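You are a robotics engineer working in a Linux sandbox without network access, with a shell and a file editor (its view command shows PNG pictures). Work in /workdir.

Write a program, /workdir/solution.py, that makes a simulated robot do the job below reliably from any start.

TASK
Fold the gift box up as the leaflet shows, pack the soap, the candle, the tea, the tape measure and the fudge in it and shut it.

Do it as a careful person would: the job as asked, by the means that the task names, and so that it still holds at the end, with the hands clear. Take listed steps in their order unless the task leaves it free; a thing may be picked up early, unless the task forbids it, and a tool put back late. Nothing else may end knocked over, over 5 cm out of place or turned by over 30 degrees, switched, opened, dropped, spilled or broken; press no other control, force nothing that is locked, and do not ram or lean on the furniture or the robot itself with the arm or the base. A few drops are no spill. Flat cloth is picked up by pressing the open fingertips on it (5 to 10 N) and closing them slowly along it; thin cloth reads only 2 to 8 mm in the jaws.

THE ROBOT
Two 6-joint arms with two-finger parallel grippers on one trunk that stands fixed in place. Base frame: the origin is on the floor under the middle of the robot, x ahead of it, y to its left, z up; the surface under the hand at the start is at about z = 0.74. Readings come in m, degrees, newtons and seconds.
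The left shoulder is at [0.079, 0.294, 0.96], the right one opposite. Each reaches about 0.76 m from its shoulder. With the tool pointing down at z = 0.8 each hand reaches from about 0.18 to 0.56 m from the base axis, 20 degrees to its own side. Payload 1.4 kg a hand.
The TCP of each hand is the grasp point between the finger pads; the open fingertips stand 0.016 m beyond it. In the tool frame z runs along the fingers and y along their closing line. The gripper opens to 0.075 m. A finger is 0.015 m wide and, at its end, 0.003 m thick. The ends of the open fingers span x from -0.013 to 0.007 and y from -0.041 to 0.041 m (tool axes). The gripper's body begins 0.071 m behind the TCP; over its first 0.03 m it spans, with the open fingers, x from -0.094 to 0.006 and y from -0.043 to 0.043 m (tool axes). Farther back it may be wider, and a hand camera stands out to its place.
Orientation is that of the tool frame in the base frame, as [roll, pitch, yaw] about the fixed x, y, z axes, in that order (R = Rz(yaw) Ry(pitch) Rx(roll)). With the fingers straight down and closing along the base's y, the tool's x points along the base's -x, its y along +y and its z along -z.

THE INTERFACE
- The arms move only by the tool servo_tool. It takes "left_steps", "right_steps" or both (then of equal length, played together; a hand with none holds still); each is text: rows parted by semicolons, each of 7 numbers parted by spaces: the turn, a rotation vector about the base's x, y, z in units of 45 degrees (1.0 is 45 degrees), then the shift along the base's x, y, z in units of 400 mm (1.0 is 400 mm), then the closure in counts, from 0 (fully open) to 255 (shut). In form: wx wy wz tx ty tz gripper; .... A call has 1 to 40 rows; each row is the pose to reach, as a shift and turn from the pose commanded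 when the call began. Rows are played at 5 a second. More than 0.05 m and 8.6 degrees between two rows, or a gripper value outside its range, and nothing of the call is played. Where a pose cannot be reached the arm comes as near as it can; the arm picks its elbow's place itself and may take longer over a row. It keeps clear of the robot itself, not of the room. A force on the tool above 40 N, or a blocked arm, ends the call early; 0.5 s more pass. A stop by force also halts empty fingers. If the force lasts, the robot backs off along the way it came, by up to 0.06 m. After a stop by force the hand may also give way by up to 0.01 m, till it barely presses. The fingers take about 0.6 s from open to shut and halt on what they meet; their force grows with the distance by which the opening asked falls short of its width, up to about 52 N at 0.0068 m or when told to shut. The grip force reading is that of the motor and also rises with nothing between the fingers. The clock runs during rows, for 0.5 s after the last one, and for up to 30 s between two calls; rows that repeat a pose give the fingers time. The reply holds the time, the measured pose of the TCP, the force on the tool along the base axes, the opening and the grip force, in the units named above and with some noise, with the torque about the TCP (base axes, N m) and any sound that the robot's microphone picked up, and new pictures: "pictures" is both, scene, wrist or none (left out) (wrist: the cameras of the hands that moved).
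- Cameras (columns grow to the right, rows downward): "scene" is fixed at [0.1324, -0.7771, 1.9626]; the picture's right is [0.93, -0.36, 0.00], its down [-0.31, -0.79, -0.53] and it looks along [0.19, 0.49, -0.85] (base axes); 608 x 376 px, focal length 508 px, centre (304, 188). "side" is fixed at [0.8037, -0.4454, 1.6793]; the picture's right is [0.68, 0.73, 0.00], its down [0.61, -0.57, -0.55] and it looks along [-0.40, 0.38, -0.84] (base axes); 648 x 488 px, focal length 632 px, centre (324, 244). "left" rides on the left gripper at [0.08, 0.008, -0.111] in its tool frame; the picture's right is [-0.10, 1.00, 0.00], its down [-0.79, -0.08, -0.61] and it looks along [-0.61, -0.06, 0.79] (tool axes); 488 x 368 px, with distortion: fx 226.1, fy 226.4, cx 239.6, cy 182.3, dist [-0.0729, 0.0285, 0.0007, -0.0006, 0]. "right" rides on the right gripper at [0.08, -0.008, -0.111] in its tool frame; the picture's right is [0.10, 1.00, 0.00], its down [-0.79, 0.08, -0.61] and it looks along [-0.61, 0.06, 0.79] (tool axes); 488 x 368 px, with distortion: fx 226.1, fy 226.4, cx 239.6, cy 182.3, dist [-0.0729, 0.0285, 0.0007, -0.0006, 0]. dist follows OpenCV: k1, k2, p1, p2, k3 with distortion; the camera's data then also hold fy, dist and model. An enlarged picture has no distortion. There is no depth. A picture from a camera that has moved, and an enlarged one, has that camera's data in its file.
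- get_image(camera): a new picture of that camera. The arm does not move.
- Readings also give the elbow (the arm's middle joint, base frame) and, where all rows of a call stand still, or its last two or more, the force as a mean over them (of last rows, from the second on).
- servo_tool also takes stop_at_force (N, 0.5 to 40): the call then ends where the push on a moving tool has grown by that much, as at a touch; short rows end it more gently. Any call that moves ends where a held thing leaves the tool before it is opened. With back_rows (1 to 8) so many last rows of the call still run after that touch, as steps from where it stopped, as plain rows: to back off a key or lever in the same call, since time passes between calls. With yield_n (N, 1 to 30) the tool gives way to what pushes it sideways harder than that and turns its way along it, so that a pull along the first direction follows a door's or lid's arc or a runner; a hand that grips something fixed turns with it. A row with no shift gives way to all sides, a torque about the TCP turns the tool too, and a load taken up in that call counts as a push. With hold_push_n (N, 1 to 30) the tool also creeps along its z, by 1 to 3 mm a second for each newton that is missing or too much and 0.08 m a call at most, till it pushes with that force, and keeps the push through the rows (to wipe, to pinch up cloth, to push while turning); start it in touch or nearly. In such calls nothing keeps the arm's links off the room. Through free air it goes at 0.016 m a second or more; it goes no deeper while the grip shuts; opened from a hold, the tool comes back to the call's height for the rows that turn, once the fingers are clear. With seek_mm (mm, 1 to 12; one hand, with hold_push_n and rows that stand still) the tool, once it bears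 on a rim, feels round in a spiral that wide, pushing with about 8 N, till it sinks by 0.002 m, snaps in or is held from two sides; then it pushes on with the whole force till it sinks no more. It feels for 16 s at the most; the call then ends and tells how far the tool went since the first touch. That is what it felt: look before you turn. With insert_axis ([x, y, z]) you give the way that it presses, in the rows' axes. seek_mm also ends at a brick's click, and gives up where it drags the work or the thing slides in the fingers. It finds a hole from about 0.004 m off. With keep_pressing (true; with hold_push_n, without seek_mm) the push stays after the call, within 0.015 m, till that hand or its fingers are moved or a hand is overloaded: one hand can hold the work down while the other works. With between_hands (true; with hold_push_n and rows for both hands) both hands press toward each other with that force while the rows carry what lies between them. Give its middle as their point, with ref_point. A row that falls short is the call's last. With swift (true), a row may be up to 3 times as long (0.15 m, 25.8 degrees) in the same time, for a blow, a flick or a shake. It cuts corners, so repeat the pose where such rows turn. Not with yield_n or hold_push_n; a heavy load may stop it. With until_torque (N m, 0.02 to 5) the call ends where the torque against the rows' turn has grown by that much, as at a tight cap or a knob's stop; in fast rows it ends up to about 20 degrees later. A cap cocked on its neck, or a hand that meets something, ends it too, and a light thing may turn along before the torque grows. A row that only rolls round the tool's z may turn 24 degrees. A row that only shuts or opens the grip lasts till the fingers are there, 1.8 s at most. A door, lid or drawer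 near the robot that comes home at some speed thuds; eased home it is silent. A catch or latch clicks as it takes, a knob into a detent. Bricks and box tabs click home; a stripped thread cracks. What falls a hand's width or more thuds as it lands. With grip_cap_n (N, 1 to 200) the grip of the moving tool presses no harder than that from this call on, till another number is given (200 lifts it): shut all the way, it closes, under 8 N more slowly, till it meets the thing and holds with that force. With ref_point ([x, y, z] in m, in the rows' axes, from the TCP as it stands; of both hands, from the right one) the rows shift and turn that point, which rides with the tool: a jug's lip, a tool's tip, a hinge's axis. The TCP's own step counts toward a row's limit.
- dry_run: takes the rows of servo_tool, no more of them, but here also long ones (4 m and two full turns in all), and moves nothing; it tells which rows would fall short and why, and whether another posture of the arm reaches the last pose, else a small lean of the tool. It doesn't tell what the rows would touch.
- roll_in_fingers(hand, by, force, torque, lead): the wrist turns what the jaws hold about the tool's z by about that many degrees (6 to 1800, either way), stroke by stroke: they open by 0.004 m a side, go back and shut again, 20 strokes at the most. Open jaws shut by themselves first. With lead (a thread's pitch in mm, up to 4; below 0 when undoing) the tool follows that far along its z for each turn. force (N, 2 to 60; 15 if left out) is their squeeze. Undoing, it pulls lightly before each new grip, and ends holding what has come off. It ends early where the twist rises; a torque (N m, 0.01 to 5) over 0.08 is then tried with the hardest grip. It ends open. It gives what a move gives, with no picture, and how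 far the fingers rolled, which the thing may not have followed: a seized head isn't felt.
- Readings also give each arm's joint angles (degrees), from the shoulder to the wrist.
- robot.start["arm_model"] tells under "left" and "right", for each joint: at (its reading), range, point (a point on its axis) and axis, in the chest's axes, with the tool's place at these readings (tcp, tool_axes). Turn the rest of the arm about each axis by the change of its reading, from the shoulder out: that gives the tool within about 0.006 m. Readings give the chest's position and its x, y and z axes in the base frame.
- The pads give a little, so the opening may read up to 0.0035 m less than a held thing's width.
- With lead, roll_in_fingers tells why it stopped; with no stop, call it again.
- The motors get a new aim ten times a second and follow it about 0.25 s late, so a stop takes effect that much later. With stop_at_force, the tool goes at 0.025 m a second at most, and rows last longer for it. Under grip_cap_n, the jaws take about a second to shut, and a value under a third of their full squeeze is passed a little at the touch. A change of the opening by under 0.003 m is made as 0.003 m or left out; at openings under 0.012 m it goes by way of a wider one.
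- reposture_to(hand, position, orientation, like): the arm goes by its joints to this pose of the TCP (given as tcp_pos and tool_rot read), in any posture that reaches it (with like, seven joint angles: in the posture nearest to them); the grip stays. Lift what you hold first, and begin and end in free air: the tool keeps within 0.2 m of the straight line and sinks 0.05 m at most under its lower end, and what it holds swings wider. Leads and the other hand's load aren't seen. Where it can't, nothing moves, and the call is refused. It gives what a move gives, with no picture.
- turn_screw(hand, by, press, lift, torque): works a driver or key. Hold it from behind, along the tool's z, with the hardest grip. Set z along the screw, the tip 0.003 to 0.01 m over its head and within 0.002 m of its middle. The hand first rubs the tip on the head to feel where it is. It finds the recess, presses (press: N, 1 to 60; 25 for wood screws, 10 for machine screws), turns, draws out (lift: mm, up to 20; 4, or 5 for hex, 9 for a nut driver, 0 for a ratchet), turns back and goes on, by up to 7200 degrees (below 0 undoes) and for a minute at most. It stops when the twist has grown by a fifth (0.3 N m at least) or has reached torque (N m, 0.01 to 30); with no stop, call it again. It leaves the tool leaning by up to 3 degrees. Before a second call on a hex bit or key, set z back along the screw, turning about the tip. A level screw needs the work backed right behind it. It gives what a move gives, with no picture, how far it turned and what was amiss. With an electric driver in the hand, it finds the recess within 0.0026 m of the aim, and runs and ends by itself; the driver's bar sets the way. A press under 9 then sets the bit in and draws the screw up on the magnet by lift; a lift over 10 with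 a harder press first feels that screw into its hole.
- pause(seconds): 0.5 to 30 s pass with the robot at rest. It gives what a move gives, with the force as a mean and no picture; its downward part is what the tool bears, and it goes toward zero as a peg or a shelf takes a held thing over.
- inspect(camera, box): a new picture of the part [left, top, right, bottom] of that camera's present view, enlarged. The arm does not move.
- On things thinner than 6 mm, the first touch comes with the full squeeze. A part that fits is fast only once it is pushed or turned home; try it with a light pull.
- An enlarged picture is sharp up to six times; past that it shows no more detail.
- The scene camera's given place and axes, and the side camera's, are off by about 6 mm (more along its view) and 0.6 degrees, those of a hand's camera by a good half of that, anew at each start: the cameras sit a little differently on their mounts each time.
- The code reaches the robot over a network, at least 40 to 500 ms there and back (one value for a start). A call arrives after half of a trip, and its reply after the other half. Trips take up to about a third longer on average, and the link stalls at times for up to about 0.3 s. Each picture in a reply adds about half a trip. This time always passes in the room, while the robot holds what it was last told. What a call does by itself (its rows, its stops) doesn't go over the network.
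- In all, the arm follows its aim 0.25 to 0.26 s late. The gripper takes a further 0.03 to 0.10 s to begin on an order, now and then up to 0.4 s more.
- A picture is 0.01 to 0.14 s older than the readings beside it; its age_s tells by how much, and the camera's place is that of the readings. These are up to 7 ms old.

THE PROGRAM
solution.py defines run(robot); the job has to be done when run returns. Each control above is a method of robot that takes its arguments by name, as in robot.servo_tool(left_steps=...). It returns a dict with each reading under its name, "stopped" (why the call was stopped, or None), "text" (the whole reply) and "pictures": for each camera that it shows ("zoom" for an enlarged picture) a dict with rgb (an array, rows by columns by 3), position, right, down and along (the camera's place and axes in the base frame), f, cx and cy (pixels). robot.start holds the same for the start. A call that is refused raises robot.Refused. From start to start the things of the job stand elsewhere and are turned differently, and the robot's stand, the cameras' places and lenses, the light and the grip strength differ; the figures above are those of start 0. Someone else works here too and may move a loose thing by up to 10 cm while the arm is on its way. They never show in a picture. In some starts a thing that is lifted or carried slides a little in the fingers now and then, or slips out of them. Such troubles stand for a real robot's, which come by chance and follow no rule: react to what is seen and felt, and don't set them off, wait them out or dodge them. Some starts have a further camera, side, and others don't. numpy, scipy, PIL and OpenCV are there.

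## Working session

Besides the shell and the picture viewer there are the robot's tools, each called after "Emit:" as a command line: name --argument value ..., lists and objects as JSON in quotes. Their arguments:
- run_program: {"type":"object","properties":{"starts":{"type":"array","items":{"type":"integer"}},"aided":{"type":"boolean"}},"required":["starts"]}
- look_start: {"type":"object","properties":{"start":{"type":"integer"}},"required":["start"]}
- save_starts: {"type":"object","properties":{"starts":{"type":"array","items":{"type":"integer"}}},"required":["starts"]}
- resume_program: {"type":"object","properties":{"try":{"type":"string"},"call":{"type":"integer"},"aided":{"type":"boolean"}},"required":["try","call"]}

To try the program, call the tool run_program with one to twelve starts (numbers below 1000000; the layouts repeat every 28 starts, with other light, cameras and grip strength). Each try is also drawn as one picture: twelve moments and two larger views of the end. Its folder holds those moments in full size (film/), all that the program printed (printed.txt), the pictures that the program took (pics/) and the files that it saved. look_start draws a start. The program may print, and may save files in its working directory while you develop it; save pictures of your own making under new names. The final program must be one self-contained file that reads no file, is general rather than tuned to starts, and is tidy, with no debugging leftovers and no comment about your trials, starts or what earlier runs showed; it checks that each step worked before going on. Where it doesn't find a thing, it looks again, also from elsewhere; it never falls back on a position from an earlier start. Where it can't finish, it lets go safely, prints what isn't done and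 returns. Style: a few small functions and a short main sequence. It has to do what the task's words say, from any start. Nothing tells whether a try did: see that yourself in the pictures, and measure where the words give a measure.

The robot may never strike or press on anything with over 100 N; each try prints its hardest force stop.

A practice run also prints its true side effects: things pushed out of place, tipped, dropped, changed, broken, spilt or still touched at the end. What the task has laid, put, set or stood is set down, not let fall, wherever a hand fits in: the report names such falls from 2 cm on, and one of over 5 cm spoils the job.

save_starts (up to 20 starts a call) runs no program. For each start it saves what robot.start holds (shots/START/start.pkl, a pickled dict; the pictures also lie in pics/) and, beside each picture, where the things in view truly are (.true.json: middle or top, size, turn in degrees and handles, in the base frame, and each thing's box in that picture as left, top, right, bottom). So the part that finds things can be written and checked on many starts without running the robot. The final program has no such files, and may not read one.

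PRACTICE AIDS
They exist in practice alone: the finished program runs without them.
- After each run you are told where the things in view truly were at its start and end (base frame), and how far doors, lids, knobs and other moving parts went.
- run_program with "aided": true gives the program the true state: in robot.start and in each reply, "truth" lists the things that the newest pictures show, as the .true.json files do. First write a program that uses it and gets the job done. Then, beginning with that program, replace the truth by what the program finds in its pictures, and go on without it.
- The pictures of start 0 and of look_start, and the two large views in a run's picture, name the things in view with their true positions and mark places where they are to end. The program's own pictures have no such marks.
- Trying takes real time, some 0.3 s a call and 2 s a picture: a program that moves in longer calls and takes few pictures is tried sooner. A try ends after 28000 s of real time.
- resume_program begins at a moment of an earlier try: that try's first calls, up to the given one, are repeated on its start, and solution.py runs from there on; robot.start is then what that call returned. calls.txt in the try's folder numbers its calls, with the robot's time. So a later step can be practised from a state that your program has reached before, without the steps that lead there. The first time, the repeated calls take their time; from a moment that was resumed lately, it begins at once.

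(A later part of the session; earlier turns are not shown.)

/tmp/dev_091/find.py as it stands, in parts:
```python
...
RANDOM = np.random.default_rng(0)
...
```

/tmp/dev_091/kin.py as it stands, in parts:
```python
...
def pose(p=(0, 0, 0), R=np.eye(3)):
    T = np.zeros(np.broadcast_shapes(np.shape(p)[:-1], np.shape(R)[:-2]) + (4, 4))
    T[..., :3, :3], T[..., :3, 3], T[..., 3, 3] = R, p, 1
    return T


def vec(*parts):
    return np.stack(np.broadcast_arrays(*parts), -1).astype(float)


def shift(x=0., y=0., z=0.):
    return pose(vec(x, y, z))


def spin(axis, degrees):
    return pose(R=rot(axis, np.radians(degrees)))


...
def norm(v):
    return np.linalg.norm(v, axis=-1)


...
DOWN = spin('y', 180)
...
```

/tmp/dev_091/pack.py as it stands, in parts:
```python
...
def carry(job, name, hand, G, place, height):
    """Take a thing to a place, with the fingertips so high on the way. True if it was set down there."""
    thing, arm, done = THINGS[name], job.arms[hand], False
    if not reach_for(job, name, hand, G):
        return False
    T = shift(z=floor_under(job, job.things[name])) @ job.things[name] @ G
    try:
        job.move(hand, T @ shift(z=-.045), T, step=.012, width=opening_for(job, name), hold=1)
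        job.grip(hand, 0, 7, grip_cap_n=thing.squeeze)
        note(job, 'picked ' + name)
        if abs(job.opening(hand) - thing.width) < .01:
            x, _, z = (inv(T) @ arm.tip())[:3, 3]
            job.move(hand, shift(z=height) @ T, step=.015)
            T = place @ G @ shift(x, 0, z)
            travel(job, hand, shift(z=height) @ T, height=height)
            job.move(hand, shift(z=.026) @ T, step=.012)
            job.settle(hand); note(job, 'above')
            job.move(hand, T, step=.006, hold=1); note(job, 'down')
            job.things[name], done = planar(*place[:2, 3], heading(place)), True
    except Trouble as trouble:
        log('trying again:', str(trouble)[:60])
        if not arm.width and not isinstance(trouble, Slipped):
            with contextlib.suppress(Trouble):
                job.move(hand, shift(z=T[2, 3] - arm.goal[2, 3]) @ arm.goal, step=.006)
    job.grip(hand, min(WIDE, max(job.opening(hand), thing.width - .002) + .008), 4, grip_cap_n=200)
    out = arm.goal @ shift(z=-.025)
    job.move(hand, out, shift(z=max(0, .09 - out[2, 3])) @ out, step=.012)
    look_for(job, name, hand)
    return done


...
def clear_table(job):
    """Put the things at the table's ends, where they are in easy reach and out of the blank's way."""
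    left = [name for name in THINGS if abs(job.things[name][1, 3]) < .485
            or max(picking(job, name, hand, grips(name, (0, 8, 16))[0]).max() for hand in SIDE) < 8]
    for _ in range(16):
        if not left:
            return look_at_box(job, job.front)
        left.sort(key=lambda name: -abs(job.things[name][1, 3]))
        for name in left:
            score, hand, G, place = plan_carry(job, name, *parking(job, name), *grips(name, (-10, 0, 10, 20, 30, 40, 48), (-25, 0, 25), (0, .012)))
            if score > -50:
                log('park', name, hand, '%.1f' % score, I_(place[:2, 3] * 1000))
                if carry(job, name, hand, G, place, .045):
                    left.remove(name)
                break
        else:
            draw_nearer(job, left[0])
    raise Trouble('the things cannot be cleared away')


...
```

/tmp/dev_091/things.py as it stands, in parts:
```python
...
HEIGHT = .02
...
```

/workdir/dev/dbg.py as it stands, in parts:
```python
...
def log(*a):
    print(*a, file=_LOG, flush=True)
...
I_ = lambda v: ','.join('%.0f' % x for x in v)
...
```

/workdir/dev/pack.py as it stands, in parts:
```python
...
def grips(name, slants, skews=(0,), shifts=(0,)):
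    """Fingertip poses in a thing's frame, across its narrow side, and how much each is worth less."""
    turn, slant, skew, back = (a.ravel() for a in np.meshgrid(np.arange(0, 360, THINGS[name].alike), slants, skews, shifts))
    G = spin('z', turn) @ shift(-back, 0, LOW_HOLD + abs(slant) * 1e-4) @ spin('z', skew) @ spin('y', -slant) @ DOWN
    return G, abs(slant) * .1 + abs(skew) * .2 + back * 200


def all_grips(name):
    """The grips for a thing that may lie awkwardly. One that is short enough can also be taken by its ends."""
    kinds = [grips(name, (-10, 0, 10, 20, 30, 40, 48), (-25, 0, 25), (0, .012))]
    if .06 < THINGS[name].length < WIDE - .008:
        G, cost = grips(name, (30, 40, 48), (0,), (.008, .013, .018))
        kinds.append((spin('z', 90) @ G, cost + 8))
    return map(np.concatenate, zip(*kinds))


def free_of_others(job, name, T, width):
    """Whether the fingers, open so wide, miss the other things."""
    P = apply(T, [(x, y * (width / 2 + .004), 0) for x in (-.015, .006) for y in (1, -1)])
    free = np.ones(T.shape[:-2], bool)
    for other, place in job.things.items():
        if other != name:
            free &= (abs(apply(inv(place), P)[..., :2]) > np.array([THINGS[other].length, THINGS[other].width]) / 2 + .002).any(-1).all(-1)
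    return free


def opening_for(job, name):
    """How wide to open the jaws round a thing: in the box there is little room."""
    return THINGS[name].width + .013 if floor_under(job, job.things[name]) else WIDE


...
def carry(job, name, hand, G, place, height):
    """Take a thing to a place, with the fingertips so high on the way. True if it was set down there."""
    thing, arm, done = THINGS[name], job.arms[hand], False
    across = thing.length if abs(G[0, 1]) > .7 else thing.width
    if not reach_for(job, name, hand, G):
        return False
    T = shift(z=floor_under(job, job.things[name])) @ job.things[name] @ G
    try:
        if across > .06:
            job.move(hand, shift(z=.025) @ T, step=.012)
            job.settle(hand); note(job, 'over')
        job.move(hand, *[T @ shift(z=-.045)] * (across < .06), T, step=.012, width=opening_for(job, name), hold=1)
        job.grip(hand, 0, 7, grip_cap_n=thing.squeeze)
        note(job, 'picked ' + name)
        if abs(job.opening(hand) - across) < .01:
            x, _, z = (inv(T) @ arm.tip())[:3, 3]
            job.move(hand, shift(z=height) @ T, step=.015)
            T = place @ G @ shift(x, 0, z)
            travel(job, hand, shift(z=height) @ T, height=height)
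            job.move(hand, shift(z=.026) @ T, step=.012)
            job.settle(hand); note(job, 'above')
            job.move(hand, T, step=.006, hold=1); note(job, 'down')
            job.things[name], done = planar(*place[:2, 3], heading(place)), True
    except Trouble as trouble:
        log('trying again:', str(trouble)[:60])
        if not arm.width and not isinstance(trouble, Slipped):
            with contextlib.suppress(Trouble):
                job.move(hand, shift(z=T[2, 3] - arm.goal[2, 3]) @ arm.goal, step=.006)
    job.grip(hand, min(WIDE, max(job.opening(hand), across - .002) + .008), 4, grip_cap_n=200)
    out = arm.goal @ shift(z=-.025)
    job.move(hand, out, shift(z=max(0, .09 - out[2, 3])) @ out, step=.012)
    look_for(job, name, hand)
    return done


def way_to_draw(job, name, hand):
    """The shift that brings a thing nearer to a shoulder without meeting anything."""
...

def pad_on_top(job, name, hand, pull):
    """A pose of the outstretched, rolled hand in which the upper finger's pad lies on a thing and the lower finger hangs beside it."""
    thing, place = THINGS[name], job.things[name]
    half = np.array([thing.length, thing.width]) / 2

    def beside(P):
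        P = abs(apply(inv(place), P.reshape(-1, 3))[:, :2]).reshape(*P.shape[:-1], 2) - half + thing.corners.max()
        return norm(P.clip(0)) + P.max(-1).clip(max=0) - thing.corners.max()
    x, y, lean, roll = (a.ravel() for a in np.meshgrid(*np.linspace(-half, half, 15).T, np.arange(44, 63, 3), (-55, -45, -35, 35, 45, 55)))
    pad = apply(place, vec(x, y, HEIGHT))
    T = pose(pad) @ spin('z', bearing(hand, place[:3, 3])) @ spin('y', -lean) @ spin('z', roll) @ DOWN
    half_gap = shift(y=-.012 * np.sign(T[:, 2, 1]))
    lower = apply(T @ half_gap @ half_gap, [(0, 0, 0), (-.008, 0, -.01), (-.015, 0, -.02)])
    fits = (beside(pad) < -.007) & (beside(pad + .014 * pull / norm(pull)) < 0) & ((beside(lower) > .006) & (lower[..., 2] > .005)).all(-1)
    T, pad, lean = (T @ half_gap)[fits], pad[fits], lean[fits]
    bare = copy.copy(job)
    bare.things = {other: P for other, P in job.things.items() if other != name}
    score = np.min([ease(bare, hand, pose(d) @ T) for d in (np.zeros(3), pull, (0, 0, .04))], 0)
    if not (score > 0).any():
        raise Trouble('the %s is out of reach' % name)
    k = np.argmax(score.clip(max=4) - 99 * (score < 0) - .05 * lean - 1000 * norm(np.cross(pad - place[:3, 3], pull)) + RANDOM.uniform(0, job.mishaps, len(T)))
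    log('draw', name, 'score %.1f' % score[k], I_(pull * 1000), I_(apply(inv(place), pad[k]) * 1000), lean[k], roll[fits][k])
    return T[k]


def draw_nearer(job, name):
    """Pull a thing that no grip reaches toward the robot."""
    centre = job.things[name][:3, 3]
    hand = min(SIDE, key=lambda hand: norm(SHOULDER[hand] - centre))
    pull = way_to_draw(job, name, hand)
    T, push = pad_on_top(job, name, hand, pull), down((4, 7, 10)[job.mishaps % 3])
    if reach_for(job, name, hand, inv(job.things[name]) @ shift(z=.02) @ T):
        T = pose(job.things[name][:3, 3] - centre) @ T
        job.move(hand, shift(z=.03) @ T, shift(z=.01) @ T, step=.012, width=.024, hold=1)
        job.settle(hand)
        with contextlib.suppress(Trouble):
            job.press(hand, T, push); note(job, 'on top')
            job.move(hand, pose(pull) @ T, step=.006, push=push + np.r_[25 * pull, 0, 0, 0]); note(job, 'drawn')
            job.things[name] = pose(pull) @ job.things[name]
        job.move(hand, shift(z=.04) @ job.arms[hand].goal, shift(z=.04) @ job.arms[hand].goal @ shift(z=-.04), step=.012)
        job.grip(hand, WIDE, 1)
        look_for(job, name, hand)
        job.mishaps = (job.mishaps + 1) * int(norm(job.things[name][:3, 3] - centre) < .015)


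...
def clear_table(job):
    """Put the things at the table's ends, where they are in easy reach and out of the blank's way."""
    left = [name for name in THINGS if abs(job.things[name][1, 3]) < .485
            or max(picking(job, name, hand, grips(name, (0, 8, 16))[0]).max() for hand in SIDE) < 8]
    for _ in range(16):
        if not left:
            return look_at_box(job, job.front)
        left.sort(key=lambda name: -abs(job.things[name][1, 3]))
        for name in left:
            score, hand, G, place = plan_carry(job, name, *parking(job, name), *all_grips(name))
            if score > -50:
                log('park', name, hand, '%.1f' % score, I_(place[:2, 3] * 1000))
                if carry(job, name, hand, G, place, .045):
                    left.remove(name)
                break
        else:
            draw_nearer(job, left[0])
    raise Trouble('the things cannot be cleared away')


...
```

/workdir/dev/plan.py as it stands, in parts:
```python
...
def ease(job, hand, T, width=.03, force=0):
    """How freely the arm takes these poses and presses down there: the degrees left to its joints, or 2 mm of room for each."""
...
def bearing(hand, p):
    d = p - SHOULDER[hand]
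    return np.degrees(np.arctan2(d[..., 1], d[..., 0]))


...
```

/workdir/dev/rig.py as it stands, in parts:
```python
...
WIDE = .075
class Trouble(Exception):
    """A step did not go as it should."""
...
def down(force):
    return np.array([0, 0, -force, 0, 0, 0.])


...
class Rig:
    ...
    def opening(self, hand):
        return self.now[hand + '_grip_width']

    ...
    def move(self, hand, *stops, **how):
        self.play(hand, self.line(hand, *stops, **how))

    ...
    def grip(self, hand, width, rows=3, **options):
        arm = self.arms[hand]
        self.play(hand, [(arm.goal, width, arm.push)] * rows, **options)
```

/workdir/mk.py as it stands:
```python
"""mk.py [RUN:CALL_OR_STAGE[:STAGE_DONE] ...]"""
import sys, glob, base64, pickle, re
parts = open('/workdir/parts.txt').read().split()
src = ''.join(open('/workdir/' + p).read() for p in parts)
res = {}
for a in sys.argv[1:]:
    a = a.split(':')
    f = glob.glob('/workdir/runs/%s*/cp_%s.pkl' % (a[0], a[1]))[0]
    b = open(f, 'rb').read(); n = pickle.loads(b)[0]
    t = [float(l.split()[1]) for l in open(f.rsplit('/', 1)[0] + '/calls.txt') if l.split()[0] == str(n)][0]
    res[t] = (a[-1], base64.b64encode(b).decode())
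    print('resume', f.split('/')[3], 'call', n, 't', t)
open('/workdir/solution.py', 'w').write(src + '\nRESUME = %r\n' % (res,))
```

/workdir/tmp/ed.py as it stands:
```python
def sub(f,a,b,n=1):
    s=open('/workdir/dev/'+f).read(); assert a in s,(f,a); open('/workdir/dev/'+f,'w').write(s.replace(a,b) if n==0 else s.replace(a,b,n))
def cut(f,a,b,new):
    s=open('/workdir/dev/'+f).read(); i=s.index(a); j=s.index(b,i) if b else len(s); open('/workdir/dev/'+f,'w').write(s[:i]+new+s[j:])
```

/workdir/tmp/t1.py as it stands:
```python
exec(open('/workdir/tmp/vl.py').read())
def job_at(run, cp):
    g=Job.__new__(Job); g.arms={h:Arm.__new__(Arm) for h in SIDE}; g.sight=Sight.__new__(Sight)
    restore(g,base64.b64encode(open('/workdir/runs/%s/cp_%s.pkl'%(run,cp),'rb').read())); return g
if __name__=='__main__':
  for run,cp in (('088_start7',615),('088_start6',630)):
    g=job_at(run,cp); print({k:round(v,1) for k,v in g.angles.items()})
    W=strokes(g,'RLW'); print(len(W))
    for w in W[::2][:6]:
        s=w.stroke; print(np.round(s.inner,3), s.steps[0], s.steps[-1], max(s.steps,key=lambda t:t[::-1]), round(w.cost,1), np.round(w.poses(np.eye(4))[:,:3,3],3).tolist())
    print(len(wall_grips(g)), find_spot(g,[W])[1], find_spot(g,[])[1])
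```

```bash
cd /workdir && for f in $(grep -l "^draw " runs/07[5-9]*/out.txt runs/08[0-7]*/out.txt); do echo $f; grep -A6 "^draw " $f | grep -v "sees\|^--" | cut -c1-100 | head -26; done 2>/dev/null | head -70; grep -n "SHOULDER =" dev/*.py; cat > tmp/t2.py <<'EOF'
__name__='x'
exec(open('/workdir/tmp/t1.py').read())
g=job_at('092_start61',114)
h='left'; arm=g.arms[h]; g.things={}
for z,w,rolls in ((.022,0,(70,80,90,100,-70,-80,-90,-100)),(.012,0,(70,80,90,100,-70,-80,-90,-100)),(.018,WIDE,(0,10,180))):
  print(z)
  for slant in (48,52,56,60,64,68):
    for roll in rolls:
        xs=np.arange(.65,.86,.002)
        T=pose(vec(xs,.26,z))@spin('y',-slant)@spin('z',roll)@DOWN
        e=ease(g,h,T,w)
        print(slant,roll,(xs[e>2].max().round(3) if (e>2).any() else None),end=' | ')
    print()
EOF
python3 tmp/t2.py
```

```text
runs/084_start2/out.txt
draw fudge score 5.3 -80,2,0 0.009999999999999998 38 -100
[94 187s] fudge moved 0,-1,-1 err 2,1,0 z 750
[98 194s] on top  | r -369,303,33 d -2,-3,4 F 1,1,8 w 29.1 f 0
[99 198s] drawn  | r -292,333,34 d 2,-6,5 F -5,-3,3 w 29.1 f 0
[103 201s] fudge moved -4,3,-0 err 1,0,0 z 750
runs/084_start33/out.txt
draw tea score 5.2 -76,25,0 0.002666666666666667 58 -40
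[101 235s] tea moved 4,2,1 err -2,-0,-0 z 750
[105 243s] on top  | l 146,437,35 d 5,4,7 F -3,-1,5 w 29.8 f 0
[106 247s] drawn  | l 57,430,17 d -4,-5,-11 F 5,1,1 w 29.8 f 0
[110 250s] tea moved -19,-66,2 err -1,1,0 z 750
draw tea score 5.9 -76,25,0 0.016 58 40
[113 255s] tea moved -1,4,-1 err 1,-3,-1 z 750
[117 264s] on top  | l 151,406,36 d 7,2,7 F -4,-2,5 w 30.1 f 0
[118 267s] drawn  | l 59,403,17 d -6,-4,-12 F 5,0,2 w 30.1 f 0
[122 271s] tea moved -18,-73,2 err 1,1,1 z 750
draw tea score 10.8 -76,25,0 0.016 58 -40
[125 276s] tea moved 1,1,-3 err -0,-1,-2 z 750
[129 284s] on top  | l 138,430,35 d 6,3,7 F -1,-0,4 w 30.1 f 0
[130 288s] drawn  | l 45,425,17 d -8,-3,-11 F 5,0,1 w 30.1 f 0
[134 292s] tea moved -15,-65,0 err -1,1,-2 z 750
draw tea score 7.3 -76,25,0 0.016 52 20
[137 296s] tea moved -1,1,0 err 1,-0,-1 z 750
[141 305s] on top  | l 131,402,32 d 8,3,8 F -1,0,6 w 29.8 f 0
[142 308s] drawn  | l 39,399,13 d -4,-2,-11 F 4,0,0 w 29.8 f 0
[146 312s] tea moved -17,-79,2 err 0,-1,0 z 750
draw tea score 3.9 -76,25,0 0.016 50 40
[149 314s] tea moved -2,2,-1 err 2,-3,-1 z 750
[153 323s] on top  | l 130,400,33 d 5,-1,6 F -4,-1,6 w 29.8 f 0
[154 326s] drawn  | l 37,401,15 d -7,-2,-12 F 5,1,0 w 29.8 f 0
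[158 330s] tea moved -17,-80,1 err 0,-0,0 z 750
draw tea score 8.4 -76,25,0 0.016 52 -40
runs/084_start4/out.txt
draw soap score 7.8 -79,-11,0 0.014499999999999999 32 -100
[97 244s] soap moved 2,2,0 err -4,-2,-0 z 750
[101 253s] on top  | l -388,-140,34 d -4,4,6 F 3,0,7 w 30.1 f 0
[102 257s] drawn  | l -313,-173,34 d -4,1,6 F -4,2,3 w 30.1 f 0
[106 261s] soap moved 2,-0,0 err -3,-2,-0 z 750
dev/kin.py:90:SHOULDER = {hand: np.array([.06, .3 * side, .96]) for hand, side in SIDE.items()}
0.022
48 70 0.768 | 48 80 0.774 | 48 90 0.778 | 48 100 0.784 | 48 -70 0.762 | 48 -80 0.768 | 48 -90 0.772 | 48 -100 0.778 | 
52 70 0.78 | 52 80 0.784 | 52 90 0.788 | 52 100 0.794 | 52 -70 0.774 | 52 -80 0.778 | 52 -90 0.782 | 52 -100 0.788 | 
56 70 0.79 | 56 80 0.794 | 56 90 0.798 | 56 100 0.802 | 56 -70 0.784 | 56 -80 0.788 | 56 -90 0.792 | 56 -100 0.796 | 
60 70 0.8 | 60 80 0.802 | 60 90 0.806 | 60 100 0.808 | 60 -70 0.794 | 60 -80 0.796 | 60 -90 0.8 | 60 -100 0.802 | 
64 70 0.808 | 64 80 0.81 | 64 90 0.812 | 64 100 0.814 | 64 -70 0.802 | 64 -80 0.804 | 64 -90 0.806 | 64 -100 0.808 | 
68 70 0.812 | 68 80 0.814 | 68 90 0.816 | 68 100 None | 68 -70 0.808 | 68 -80 0.808 | 68 -90 0.81 | 68 -100 None | 
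0.012
48 70 0.768 | 48 80 0.772 | 48 90 0.778 | 48 100 0.782 | 48 -70 0.762 | 48 -80 0.766 | 48 -90 0.772 | 48 -100 0.776 | 
52 70 0.78 | 52 80 0.784 | 52 90 0.788 | 52 100 0.792 | 52 -70 0.774 | 52 -80 0.778 | 52 -90 0.782 | 52 -100 0.786 | 
56 70 0.79 | 56 80 0.794 | 56 90 0.796 | 56 100 0.8 | 56 -70 0.784 | 56 -80 0.788 | 56 -90 0.79 | 56 -100 0.794 | 
60 70 0.798 | 60 80 0.802 | 60 90 0.804 | 60 100 0.806 | 60 -70 0.792 | 60 -80 0.796 | 60 -90 0.798 | 60 -100 0.8 | 
64 70 0.806 | 64 80 0.808 | 64 90 0.81 | 64 100 None | 64 -70 0.8 | 64 -80 0.802 | 64 -90 0.804 | 64 -100 None | 
68 70 None | 68 80 0.812 | 68 90 0.814 | 68 100 None | 68 -70 None | 68 -80 0.806 | 68 -90 0.808 | 68 -100 None | 
0.018
48 0 0.748 | 48 10 0.748 | 48 180 None | 
52 0 0.762 | 52 10 None | 52 180 None | 
56 0 None | 56 10 None | 56 180 None | 
60 0 None | 60 10 None | 60 180 None | 
64 0 None | 64 10 None | 64 180 None | 
68 0 None | 68 10 None | 68 180 None | 
```

```bash
cd /workdir && cp dev/pack.py /tmp/pack_pad.py && python3 - <<'EOF'
import sys; sys.path.insert(0,'tmp')
from ed import sub, cut
cut('pack.py', 'def all_grips(', 'def free_of_others(', '')
sub('pack.py', "*all_grips(name))", "*grips(name, (-10, 0, 10, 20, 30, 40, 48), (-25, 0, 25), (0, .012)))")
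sub('pack.py', "    across = thing.length if abs(G[0, 1]) > .7 else thing.width\n", "")
cut('pack.py', "        if across > .06:", "        job.grip(hand, 0, 7", "        job.move(hand, T @ shift(z=-.045), T, step=.012, width=opening_for(job, name), hold=1)\n")
sub('pack.py', "abs(job.opening(hand) - across) < .01", "abs(job.opening(hand) - thing.width) < .01")
sub('pack.py', "max(job.opening(hand), across - .002)", "max(job.opening(hand), thing.width - .002)")
cut('pack.py', 'def pad_on_top(', 'def draw_nearer(', '''def tips_on_top(job, name, hand, pull):
    """A pose with the shut fingertips on a thing's middle. The hand reaches farthest when it is rolled on its side."""
    centre = job.things[name][:3, 3]
    beyond, lean, roll = (a.ravel() for a in np.meshgrid((.008, .002, -.004), np.arange(30, 63, 4), (-100, -90, 90, 100)))
    T = pose(centre - beyond[:, None] * pull / norm(pull) + (0, 0, HEIGHT + .002)) @ spin('z', bearing(hand, centre)) @ spin('y', -lean) @ spin('z', roll) @ DOWN
    bare = copy.copy(job)
    bare.things = {other: P for other, P in job.things.items() if other != name}
    score = np.min([ease(bare, hand, pose(d) @ T, 0) for d in (np.zeros(3), pull, (0, 0, .04))], 0)
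    if not (score > 0).any():
        raise Trouble('the %s is out of reach' % name)
    k = np.argmax(score.clip(max=8) - 99 * (score < 0) - .2 * lean + 300 * beyond + RANDOM.uniform(0, 2 * job.mishaps, len(T)))
    log('draw', name, 'score %.1f' % score[k], I_(pull * 1000), beyond[k], lean[k], roll[k])
    return T[k]


''')
sub('pack.py', "pad_on_top(job, name, hand, pull), down((4, 7, 10)[job.mishaps % 3])", "tips_on_top(job, name, hand, pull), down((5, 8, 3)[job.mishaps % 3])")
sub('pack.py', "step=.012, width=.024, hold=1)", "step=.012, width=0, hold=1)")
EOF
cat > tmp/t2.py <<'EOF'
__name__='x'
exec(open('/workdir/tmp/t1.py').read())
g=job_at('092_start61',114)
for x in (.72,.75,.774,.79,.81):
    g.things['tea'][0,3]=x
    tips_on_top(g,'tea','left',way_to_draw(g,'tea','left'))
EOF
python3 tmp/t2.py; python3 mk.py; sed -n '/^def draw_nearer/,/^def parking/p' dev/pack.py
```

```text
draw tea score 11.3 -76,26,0 0.008 38 90
draw tea score 12.5 -76,25,0 0.008 46 -100
draw tea score 10.8 -76,25,0 0.008 54 -100
draw tea score 8.3 -80,5,0 0.008 62 90
draw tea score 5.1 -80,4,0 -0.004 62 100
def draw_nearer(job, name):
    """Pull a thing that no grip reaches toward the robot."""
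    centre = job.things[name][:3, 3]
    hand = min(SIDE, key=lambda hand: norm(SHOULDER[hand] - centre))
    pull = way_to_draw(job, name, hand)
    T, push = tips_on_top(job, name, hand, pull), down((5, 8, 3)[job.mishaps % 3])
    if reach_for(job, name, hand, inv(job.things[name]) @ shift(z=.02) @ T):
        T = pose(job.things[name][:3, 3] - centre) @ T
        job.move(hand, shift(z=.03) @ T, shift(z=.01) @ T, step=.012, width=0, hold=1)
        job.settle(hand)
        with contextlib.suppress(Trouble):
            job.press(hand, T, push); note(job, 'on top')
            job.move(hand, pose(pull) @ T, step=.006, push=push + np.r_[25 * pull, 0, 0, 0]); note(job, 'drawn')
            job.things[name] = pose(pull) @ job.things[name]
        job.move(hand, shift(z=.04) @ job.arms[hand].goal, shift(z=.04) @ job.arms[hand].goal @ shift(z=-.04), step=.012)
        job.grip(hand, WIDE, 1)
        look_for(job, name, hand)
        job.mishaps = (job.mishaps + 1) * int(norm(job.things[name][:3, 3] - centre) < .015)


def parking(job, name):
```

Emit:
run_program --starts '[61,33,5,58,12]' --aided true

```text
start 61: the program ran to its end; ended at 261 s after 132 calls; force stops 0; side effects: none; picture: runs/094_start61/film.png
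truly, at the start (base frame, m): gift box middle [0.519, -0.098, 0.741], turned -17.0 degrees; soap middle [0.387, 0.142, 0.75], turned -124.0 degrees; gift box inside top [0.52, -0.096, 0.743], turned -17.0 degrees; candle middle [0.553, 0.358, 0.75], turned 23.0 degrees; tea middle [0.772, 0.263, 0.75], turned -95.0 degrees; tape measure middle [0.445, -0.361, 0.749], turned 173.0 degrees; fudge middle [0.471, -0.449, 0.75], turned -72.0 degrees; gift box left front ear middle [0.379, -0.178, 0.741], turned to -0.0 degrees (shut 90.0, open 0.0); gift box wall top middle [0.478, -0.236, 0.741], turned to -0.0 degrees (shut 90.0, open 0.0); gift box front wall middle [0.486, -0.209, 0.741], turned to -0.0 degrees (shut 90.0, open 0.0); gift box inner wall middle [0.47, -0.262, 0.741], turned to 0.0 degrees (shut 90.0, open 0.0); gift box left side middle [0.413, -0.066, 0.741], turned to 0.0 degrees (shut 90.0, open 0.0); gift box right front ear middle [0.592, -0.242, 0.741], turned to -0.0 degrees (shut 90.0, open 0.0); gift box left back ear middle [0.446, 0.045, 0.741], turned to 0.0 degrees (shut 90.0, open 0.0); gift box right side middle [0.626, -0.13, 0.741], turned to 0.0 degrees (shut 90.0, open 0.0); gift box back wall middle [0.553, 0.014, 0.741], turned to -0.0 degrees (shut 90.0, open 0.0)
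truly, at the end (base frame, m): gift box middle [0.519, -0.098, 0.741], turned -17.0 degrees; soap middle [0.445, 0.559, 0.75], turned -149.0 degrees; gift box inside top [0.52, -0.096, 0.743], turned -17.0 degrees; candle middle [0.352, 0.556, 0.75], turned -157.0 degrees; tea middle [0.395, 0.473, 0.75], turned -174.0 degrees; tape measure middle [0.45, -0.552, 0.749], turned -29.0 degrees; fudge middle [0.362, -0.552, 0.75], turned -30.0 degrees; gift box left lid wing middle [0.489, 0.152, 0.741], turned to 0.0 degrees (shut 90.0, open 0.0); gift box lid flap middle [0.615, 0.222, 0.741], turned to 0.0 degrees (shut 90.0, open 0.0); gift box lid middle [0.584, 0.12, 0.741], turned to 0.0 degrees (shut 90.0, open 0.0); gift box left back ear middle [0.446, 0.045, 0.741], turned to 0.0 degrees (shut 90.0, open 0.0)
truly, parts that move: gift box left front ear turns from 90 (shut) to 0 (open) degrees: -0 at the start, -0 to -0 on the way, -0 at the end; gift box wall top turns from 90 (shut) to 0 (open) degrees: -0 at the start, -0 to -0 on the way, -0 at the end; gift box front wall turns from 90 (shut) to 0 (open) degrees: -0 at the start, -0 to -0 on the way, -0 at the end; gift box inner wall turns from 90 (shut) to 0 (open) degrees: 0 at the start, 0 to 0 on the way, 0 at the end; gift box left side turns from 90 (shut) to 0 (open) degrees: 0 at the start, 0 to 0 on the way, 0 at the end; gift box right front ear turns from 90 (shut) to 0 (open) degrees: -0 at the start, -0 to -0 on the way, -0 at the end; gift box left back ear turns from 90 (shut) to 0 (open) degrees: 0 at the start, 0 to 0 on the way, 0 at the end; gift box right side turns from 90 (shut) to 0 (open) degrees: 0 at the start, 0 to 0 on the way, 0 at the end

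start 33: the program ran to its end; ended at 310 s after 156 calls; force stops 0; side effects: none; picture: runs/094_start33/film.png
truly, at the start (base frame, m): gift box middle [0.519, -0.098, 0.741], turned -17.0 degrees; soap middle [0.387, 0.142, 0.75], turned -124.0 degrees; gift box inside top [0.52, -0.096, 0.743], turned -17.0 degrees; candle middle [0.553, 0.358, 0.75], turned 23.0 degrees; tea middle [0.772, 0.263, 0.75], turned -95.0 degrees; tape measure middle [0.445, -0.361, 0.749], turned 173.0 degrees; fudge middle [0.471, -0.449, 0.75], turned -72.0 degrees; gift box left front ear middle [0.379, -0.178, 0.741], turned to -0.0 degrees (shut 90.0, open 0.0); gift box wall top middle [0.478, -0.236, 0.741], turned to -0.0 degrees (shut 90.0, open 0.0); gift box inner wall middle [0.47, -0.262, 0.741], turned to 0.0 degrees (shut 90.0, open 0.0); gift box front wall middle [0.486, -0.209, 0.741], turned to -0.0 degrees (shut 90.0, open 0.0); gift box left side middle [0.413, -0.066, 0.741], turned to 0.0 degrees (shut 90.0, open 0.0); gift box right front ear middle [0.592, -0.242, 0.741], turned to -0.0 degrees (shut 90.0, open 0.0); gift box left back ear middle [0.446, 0.045, 0.741], turned to 0.0 degrees (shut 90.0, open 0.0); gift box right side middle [0.626, -0.13, 0.741], turned to 0.0 degrees (shut 90.0, open 0.0); gift box back wall middle [0.553, 0.014, 0.741], turned to -0.0 degrees (shut 90.0, open 0.0)
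truly, at the end (base frame, m): gift box middle [0.519, -0.098, 0.741], turned -17.0 degrees; soap middle [0.459, 0.56, 0.75], turned -150.0 degrees; gift box inside top [0.52, -0.096, 0.743], turned -17.0 degrees; candle middle [0.353, 0.561, 0.75], turned 109.0 degrees; tea middle [0.396, 0.47, 0.75], turned -171.0 degrees; tape measure middle [0.45, -0.553, 0.749], turned -29.0 degrees; fudge middle [0.36, -0.551, 0.75], turned -30.0 degrees; gift box left lid wing middle [0.489, 0.152, 0.741], turned to 0.0 degrees (shut 90.0, open 0.0); gift box lid flap middle [0.615, 0.222, 0.741], turned to 0.0 degrees (shut 90.0, open 0.0); gift box lid middle [0.584, 0.12, 0.741], turned to 0.0 degrees (shut 90.0, open 0.0); gift box left back ear middle [0.446, 0.045, 0.741], turned to 0.0 degrees (shut 90.0, open 0.0)
truly, parts that move: gift box left front ear turns from 90 (shut) to 0 (open) degrees: -0 at the start, -0 to -0 on the way, -0 at the end; gift box wall top turns from 90 (shut) to 0 (open) degrees: -0 at the start, -0 to -0 on the way, -0 at the end; gift box inner wall turns from 90 (shut) to 0 (open) degrees: 0 at the start, 0 to 0 on the way, 0 at the end; gift box front wall turns from 90 (shut) to 0 (open) degrees: -0 at the start, -0 to -0 on the way, -0 at the end; gift box left side turns from 90 (shut) to 0 (open) degrees: 0 at the start, 0 to 0 on the way, 0 at the end; gift box right front ear turns from 90 (shut) to 0 (open) degrees: -0 at the start, -0 to -0 on the way, -0 at the end; gift box left back ear turns from 90 (shut) to 0 (open) degrees: 0 at the start, 0 to 0 on the way, 0 at the end; gift box right side turns from 90 (shut) to 0 (open) degrees: 0 at the start, 0 to 0 on the way, 0 at the end

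start 5: the program ran to its end; ended at 309 s after 156 calls; force stops 0; side effects: none; picture: runs/094_start5/film.png
truly, at the start (base frame, m): gift box middle [0.519, -0.098, 0.741], turned -17.0 degrees; soap middle [0.387, 0.142, 0.75], turned -124.0 degrees; gift box inside top [0.52, -0.096, 0.743], turned -17.0 degrees; candle middle [0.553, 0.358, 0.75], turned 23.0 degrees; tea middle [0.772, 0.263, 0.75], turned -95.0 degrees; tape measure middle [0.445, -0.361, 0.749], turned 173.0 degrees; fudge middle [0.471, -0.449, 0.75], turned -72.0 degrees; gift box left front ear middle [0.379, -0.178, 0.741], turned to -0.0 degrees (shut 90.0, open 0.0); gift box left side middle [0.413, -0.066, 0.741], turned to 0.0 degrees (shut 90.0, open 0.0); gift box front wall middle [0.486, -0.209, 0.741], turned to -0.0 degrees (shut 90.0, open 0.0); gift box wall top middle [0.478, -0.236, 0.741], turned to -0.0 degrees (shut 90.0, open 0.0); gift box inner wall middle [0.47, -0.262, 0.741], turned to 0.0 degrees (shut 90.0, open 0.0); gift box left back ear middle [0.446, 0.045, 0.741], turned to 0.0 degrees (shut 90.0, open 0.0); gift box right front ear middle [0.592, -0.242, 0.741], turned to -0.0 degrees (shut 90.0, open 0.0); gift box back wall middle [0.553, 0.014, 0.741], turned to -0.0 degrees (shut 90.0, open 0.0); gift box right side middle [0.626, -0.13, 0.741], turned to 0.0 degrees (shut 90.0, open 0.0)
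truly, at the end (base frame, m): 
truly, parts that move: gift box left front ear turns from 90 (shut) to 0 (open) degrees: -0 at the start, -0 to -0 on the way, -0 at the end; gift box left side turns from 90 (shut) to 0 (open) degrees: 0 at the start, 0 to 0 on the way, 0 at the end; gift box front wall turns from 90 (shut) to 0 (open) degrees: -0 at the start, -0 to -0 on the way, -0 at the end; gift box wall top turns from 90 (shut) to 0 (open) degrees: -0 at the start, -0 to -0 on the way, -0 at the end; gift box inner wall turns from 90 (shut) to 0 (open) degrees: 0 at the start, 0 to 0 on the way, 0 at the end; gift box left back ear turns from 90 (shut) to 0 (open) degrees: 0 at the start, 0 to 0 on the way, 0 at the end; gift box right front ear turns from 90 (shut) to 0 (open) degrees: -0 at the start, -0 to -0 on the way, -0 at the end; gift box back wall turns from 90 (shut) to 0 (open) degrees: -0 at the start, -0 to -0 on the way, -0 at the end

start 58: the program ran to its end; ended at 240 s after 120 calls; force stops 0; side effects: none; picture: runs/094_start58/film.png
truly, at the start (base frame, m): gift box middle [0.548, 0.108, 0.741], turned 154.0 degrees; soap middle [0.561, 0.434, 0.75], turned -79.0 degrees; gift box inside top [0.547, 0.107, 0.743], turned 154.0 degrees; candle middle [0.529, 0.333, 0.75], turned -179.0 degrees; tea middle [0.461, 0.45, 0.75], turned 66.0 degrees; tape measure middle [0.502, -0.271, 0.749], turned -123.0 degrees; fudge middle [0.723, -0.326, 0.75], turned 108.0 degrees; gift box right lid wing middle [0.356, -0.055, 0.741], turned to 0.0 degrees (shut 90.0, open 0.0); gift box right side middle [0.448, 0.157, 0.741], turned to 0.0 degrees (shut 90.0, open 0.0); gift box right back ear middle [0.398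, 0.053, 0.741], turned to 0.0 degrees (shut 90.0, open 0.0); gift box right front ear middle [0.5, 0.262, 0.741], turned to -0.0 degrees (shut 90.0, open 0.0); gift box lid middle [0.448, -0.096, 0.741], turned to 0.0 degrees (shut 90.0, open 0.0); gift box lid flap middle [0.402, -0.192, 0.741], turned to 0.0 degrees (shut 90.0, open 0.0); gift box back wall middle [0.497, 0.004, 0.741], turned to -0.0 degrees (shut 90.0, open 0.0); gift box front wall middle [0.599, 0.213, 0.741], turned to -0.0 degrees (shut 90.0, open 0.0); gift box wall top middle [0.611, 0.238, 0.741], turned to -0.0 degrees (shut 90.0, open 0.0)
truly, at the end (base frame, m): gift box middle [0.548, 0.108, 0.741], turned 154.0 degrees; soap middle [0.519, 0.555, 0.75], turned 51.0 degrees; gift box inside top [0.547, 0.107, 0.743], turned 154.0 degrees; candle middle [0.439, 0.466, 0.75], turned -166.0 degrees; tea middle [0.415, 0.556, 0.75], turned 29.0 degrees; tape measure middle [0.398, -0.556, 0.749], turned -120.0 degrees; fudge middle [0.499, -0.563, 0.75], turned 173.0 degrees; gift box lid flap middle [0.402, -0.192, 0.741], turned to 0.0 degrees (shut 90.0, open 0.0); gift box left lid wing middle [0.538, -0.143, 0.741], turned to 0.0 degrees (shut 90.0, open 0.0)
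truly, parts that move: gift box right lid wing turns from 90 (shut) to 0 (open) degrees: 0 at the start, 0 to 0 on the way, 0 at the end; gift box right side turns from 90 (shut) to 0 (open) degrees: 0 at the start, 0 to 0 on the way, 0 at the end; gift box right back ear turns from 90 (shut) to 0 (open) degrees: 0 at the start, 0 to 0 on the way, 0 at the end; gift box right front ear turns from 90 (shut) to 0 (open) degrees: -0 at the start, -0 to -0 on the way, -0 at the end; gift box lid turns from 90 (shut) to 0 (open) degrees: 0 at the start, 0 to 0 on the way, 0 at the end; gift box lid flap turns from 90 (shut) to 0 (open) degrees: 0 at the start, 0 to 0 on the way, 0 at the end; gift box back wall turns from 90 (shut) to 0 (open) degrees: -0 at the start, -0 to -0 on the way, -0 at the end; gift box front wall turns from 90 (shut) to 0 (open) degrees: -0 at the start, -0 to -0 on the way, -0 at the end

start 12: the program ran to its end; ended at 214 s after 106 calls; force stops 0; side effects: none; picture: runs/094_start12/film.png
truly, at the start (base frame, m): gift box middle [0.378, 0.173, 0.741], turned 176.0 degrees; soap middle [0.385, 0.411, 0.75], turned -7.0 degrees; gift box inside top [0.378, 0.171, 0.743], turned 176.0 degrees; candle middle [0.35, 0.537, 0.75], turned -155.0 degrees; tea middle [0.618, 0.366, 0.75], turned -90.0 degrees; tape measure middle [0.419, -0.335, 0.749], turned 119.0 degrees; fudge middle [0.597, -0.349, 0.75], turned 56.0 degrees; gift box right front ear middle [0.276, 0.299, 0.741], turned to -0.0 degrees (shut 90.0, open 0.0); gift box right lid wing middle [0.26, -0.049, 0.741], turned to 0.0 degrees (shut 90.0, open 0.0); gift box right back ear middle [0.258, 0.066, 0.741], turned to 0.0 degrees (shut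 90.0, open 0.0); gift box front wall middle [0.386, 0.289, 0.741], turned to -0.0 degrees (shut 90.0, open 0.0); gift box wall top middle [0.388, 0.317, 0.741], turned to -0.0 degrees (shut 90.0, open 0.0); gift box inner wall middle [0.39, 0.344, 0.741], turned to 0.0 degrees (shut 90.0, open 0.0); gift box lid middle [0.361, -0.054, 0.741], turned to 0.0 degrees (shut 90.0, open 0.0); gift box back wall middle [0.369, 0.057, 0.741], turned to -0.0 degrees (shut 90.0, open 0.0); gift box right side middle [0.267, 0.181, 0.741], turned to 0.0 degrees (shut 90.0, open 0.0)
truly, at the end (base frame, m): gift box middle [0.378, 0.173, 0.741], turned 176.0 degrees; soap middle [0.442, 0.548, 0.75], turned 29.0 degrees; gift box inside top [0.378, 0.171, 0.743], turned 176.0 degrees; candle middle [0.35, 0.537, 0.75], turned -155.0 degrees; tea middle [0.275, 0.461, 0.75], turned -121.0 degrees; tape measure middle [0.365, -0.506, 0.749], turned 149.0 degrees; fudge middle [0.261, -0.508, 0.75], turned 149.0 degrees; gift box right front ear middle [0.276, 0.299, 0.741], turned to -0.0 degrees (shut 90.0, open 0.0); gift box inner wall middle [0.39, 0.344, 0.741], turned to 0.0 degrees (shut 90.0, open 0.0); gift box wall top middle [0.388, 0.317, 0.741], turned to -0.0 degrees (shut 90.0, open 0.0); gift box front wall middle [0.386, 0.289, 0.741], turned to -0.0 degrees (shut 90.0, open 0.0); gift box right side middle [0.267, 0.181, 0.741], turned to 0.0 degrees (shut 90.0, open 0.0); gift box left front ear middle [0.497, 0.282, 0.741], turned to -0.0 degrees (shut 90.0, open 0.0); gift box left side middle [0.489, 0.165, 0.741], turned to 0.0 degrees (shut 90.0, open 0.0); gift box right back ear middle [0.258, 0.066, 0.741], turned to 0.0 degrees (shut 90.0, open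 0.0); gift box back wall middle [0.369, 0.057, 0.741], turned to -0.0 degrees (shut 90.0, open 0.0)
truly, parts that move: gift box right front ear turns from 90 (shut) to 0 (open) degrees: -0 at the start, -0 to -0 on the way, -0 at the end; gift box right lid wing turns from 90 (shut) to 0 (open) degrees: 0 at the start, 0 to 0 on the way, 0 at the end; gift box right back ear turns from 90 (shut) to 0 (open) degrees: 0 at the start, 0 to 0 on the way, 0 at the end; gift box front wall turns from 90 (shut) to 0 (open) degrees: -0 at the start, -0 to -0 on the way, -0 at the end; gift box wall top turns from 90 (shut) to 0 (open) degrees: -0 at the start, -0 to -0 on the way, -0 at the end; gift box inner wall turns from 90 (shut) to 0 (open) degrees: 0 at the start, 0 to 0 on the way, 0 at the end; gift box lid turns from 90 (shut) to 0 (open) degrees: 0 at the start, 0 to 0 on the way, 0 at the end; gift box back wall turns from 90 (shut) to 0 (open) degrees: -0 at the start, -0 to -0 on the way, -0 at the end
```

```bash
cd /workdir; for s in 61 33 5 58 12; do echo == $s; grep -A14 "^draw " runs/094_start$s/out.txt | grep -v "sees\|^--" | cut -c1-110 | head -34; done
```

```text
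== 61
draw tea score 10.8 -76,25,0 0.008 54 -100
[94 200s] tea moved 0,2,2 err 1,-0,0 z 750
[98 208s] on top  | l 147,420,24 d 3,2,2 F -3,-0,6 w 0.0 f 40
[99 211s] drawn  | l 56,415,6 d -9,-4,-16 F 5,0,0 w 0.0 f 40
[103 215s] tea moved -15,-6,-2 err 1,-1,-1 z 750
draw tea score 9.1 -76,25,0 0.008 30 -100
[106 218s] tea moved -0,-1,0 err 1,-0,-1 z 750
[110 226s] on top  | l 76,410,22 d 2,4,0 F -2,-2,7 w 0.0 f 39
[111 229s] drawn  | l -5,406,23 d 1,-2,1 F 4,-1,3 w 0.0 f 40
[115 233s] tea moved -4,-8,-5 err 0,1,-1 z 750
park tea left -3.4 390,470
[118 240s] tea moved -0,0,-1 err 1,1,-2 z 750
[120 246s] picked tea  | l -1,403,11 d 4,-1,-1 F -2,-1,1 w 47.4 f 10
[125 254s] above  | l -288,514,40 d 2,5,3 F -1,-1,-2 w 47.4 f 10
[126 256s] down  | l -292,509,12 d -1,0,1 F -1,-0,2 w 47.4 f 10
[130 260s] tea moved 7,-2,-24 err -2,-2,-1 z 750
== 33
draw tea score 10.2 -76,25,0 0.008 54 -100
[94 210s] tea moved -1,-2,1 err 1,0,-0 z 750
  NOTE 98 stopped in row 11 (left hand): the arm was blocked (hand on something outside); the commanded pose i
[102 224s] tea moved -0,2,-0 err 1,1,-0 z 750
draw tea score 8.2 -76,25,0 0.008 54 -90
[106 227s] tea moved -0,-0,0 err 1,1,-0 z 750
  NOTE 110 stopped in row 11 (left hand): the arm was blocked (hand on something outside); the commanded pose 
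[114 240s] tea moved -1,3,1 err 0,1,1 z 750
draw tea score 9.0 -76,25,0 0.008 54 -100
[118 244s] tea moved 0,0,-1 err 0,1,0 z 750
[122 253s] on top  | l 152,420,25 d 3,0,3 F 1,-0,4 w 0.0 f 44
[123 256s] drawn  | l 69,423,24 d -1,1,2 F 3,0,2 w 0.0 f 43
[127 260s] tea moved 3,12,-1 err -0,1,-1 z 750
draw tea score 10.6 -77,23,0 0.008 34 -100
[130 264s] tea moved 1,0,-0 err 1,1,-1 z 750
[134 273s] on top  | l 87,421,24 d 5,1,2 F 1,-1,7 w 0.0 f 41
[135 276s] drawn  | l 5,417,25 d 3,-3,3 F 4,-0,4 w 0.0 f 41
[139 280s] tea moved 5,8,-4 err -0,2,-0 z 750
park tea left -4.2 390,470
[142 288s] tea moved 0,-1,-0 err 0,2,-0 z 750
[144 294s] picked tea  | l 5,416,13 d 3,-1,-0 F -2,-0,0 w 48.3 f 8
[149 303s] above  | l -295,504,35 d -4,-5,-3 F 0,-0,1 w 48.3 f 9
[150 305s] down  | l -293,506,13 d -2,-4,0 F 1,0,2 w 48.3 f 9
[154 309s] tea moved -7,6,-22 err -3,-2,-1 z 750
== 5
draw tea score 10.7 -76,25,0 0.008 54 -100
[94 208s] tea moved 0,0,3 err 1,1,0 z 750
  NOTE 98 stopped in row 11 (left hand): the arm was blocked (hand on something outside); the commanded pose i
[102 220s] tea moved -1,-1,-0 err 2,2,-0 z 750
draw tea score 8.7 -76,25,0 0.008 54 -90
[106 224s] tea moved 1,-0,-0 err 2,2,-0 z 750
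  NOTE 110 stopped in row 11 (left hand): the arm was blocked (hand on something outside); the commanded pose 
[114 238s] tea moved 0,-2,-1 err 2,2,-1 z 750
draw tea score 9.5 -76,25,0 0.008 54 -100
[118 242s] tea moved -0,0,1 err 2,1,-0 z 750
[122 250s] on top  | l 152,420,24 d 3,2,2 F -1,-0,4 w 0.0 f 40
[123 254s] drawn  | l 60,419,5 d -9,-1,-17 F 4,1,1 w 0.0 f 39
[127 258s] tea moved -15,-6,-0 err 2,1,-0 z 750
draw tea score 13.6 -76,25,0 0.008 34 -100
[130 262s] tea moved -1,-0,-0 err 2,2,-1 z 750
[134 270s] on top  | l 82,408,24 d 3,2,2 F 1,-1,6 w 0.0 f 45
[135 274s] drawn  | l -2,407,24 d -1,-0,2 F 4,-0,3 w 0.0 f 45
[139 278s] tea moved -2,-7,-1 err 1,1,-1 z 750
park tea left -4.2 390,470
[142 285s] tea moved -1,0,1 err 1,1,0 z 750
[144 292s] picked tea  | l 2,406,11 d 4,0,-2 F -3,-1,-0 w 48.1 f 12
[149 302s] above  | l -290,507,36 d -1,-3,-2 F 1,1,0 w 48.1 f 12
[150 304s] down  | l -291,507,9 d -2,-3,-2 F 1,-0,1 w 47.8 f 12
[154 308s] tea moved 5,-4,-21
== 58
draw fudge score 13.2 -80,3,0 0.008 38 -100
[94 198s] fudge moved 2,-2,-1 err 3,-0,-0 z 750
[98 206s] on top  | r -356,306,24 d -3,-2,2 F -1,0,5 w 0.0 f 38
[99 210s] drawn  | r -277,337,25 d 3,-3,3 F -4,-1,2 w 0.0 f 38
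[103 213s] fudge moved 6,3,2 err 3,0,0 z 750
park fudge right 0.3 496,-560
[106 217s] fudge moved 2,1,1 err 5,1,2 z 750
[108 225s] picked fudge  | r -267,337,13 d -3,-3,1 F 2,0,1 w 36.5 f 7
[113 234s] above  | r -249,625,41 d -1,-0,2 F -2,0,-1 w 36.5 f 6
[114 235s] down  | r -244,625,11 d 3,-0,-2 F 1,-1,1 w 36.2 f 5
[118 239s] fudge moved -1,-2,23 err 3,-1,0 z 750
== 12
draw tea score 8.9 -79,-11,0 0.008 30 -100
[82 169s] tea moved -1,0,-0 err -3,0,0 z 750
[86 177s] on top  | l -238,-216,23 d -4,-2,1 F -1,-1,6 w 0.0 f 40
[87 181s] drawn  | l -157,-200,24 d -1,-2,2 F -4,-1,3 w 0.0 f 41
[91 184s] tea moved -0,5,-2 err -2,-1,1 z 750
park tea left 5.5 270,470
[93 192s] tea moved 0,-3,0 err -1,-4,1 z 750
[95 199s] picked tea  | l -149,-196,1 d 1,1,-7 F 1,1,2 w 47.3 f 11
[100 207s] above  | l 126,-279,26 d 3,3,-1 F -2,-1,-1 w 47.3 f 11
[101 209s] down  | l 126,-280,2 d 3,2,1 F -0,0,3 w 47.3 f 11
[104 213s] tea moved 5,-2,1 err 2,-4,1 z 750
```

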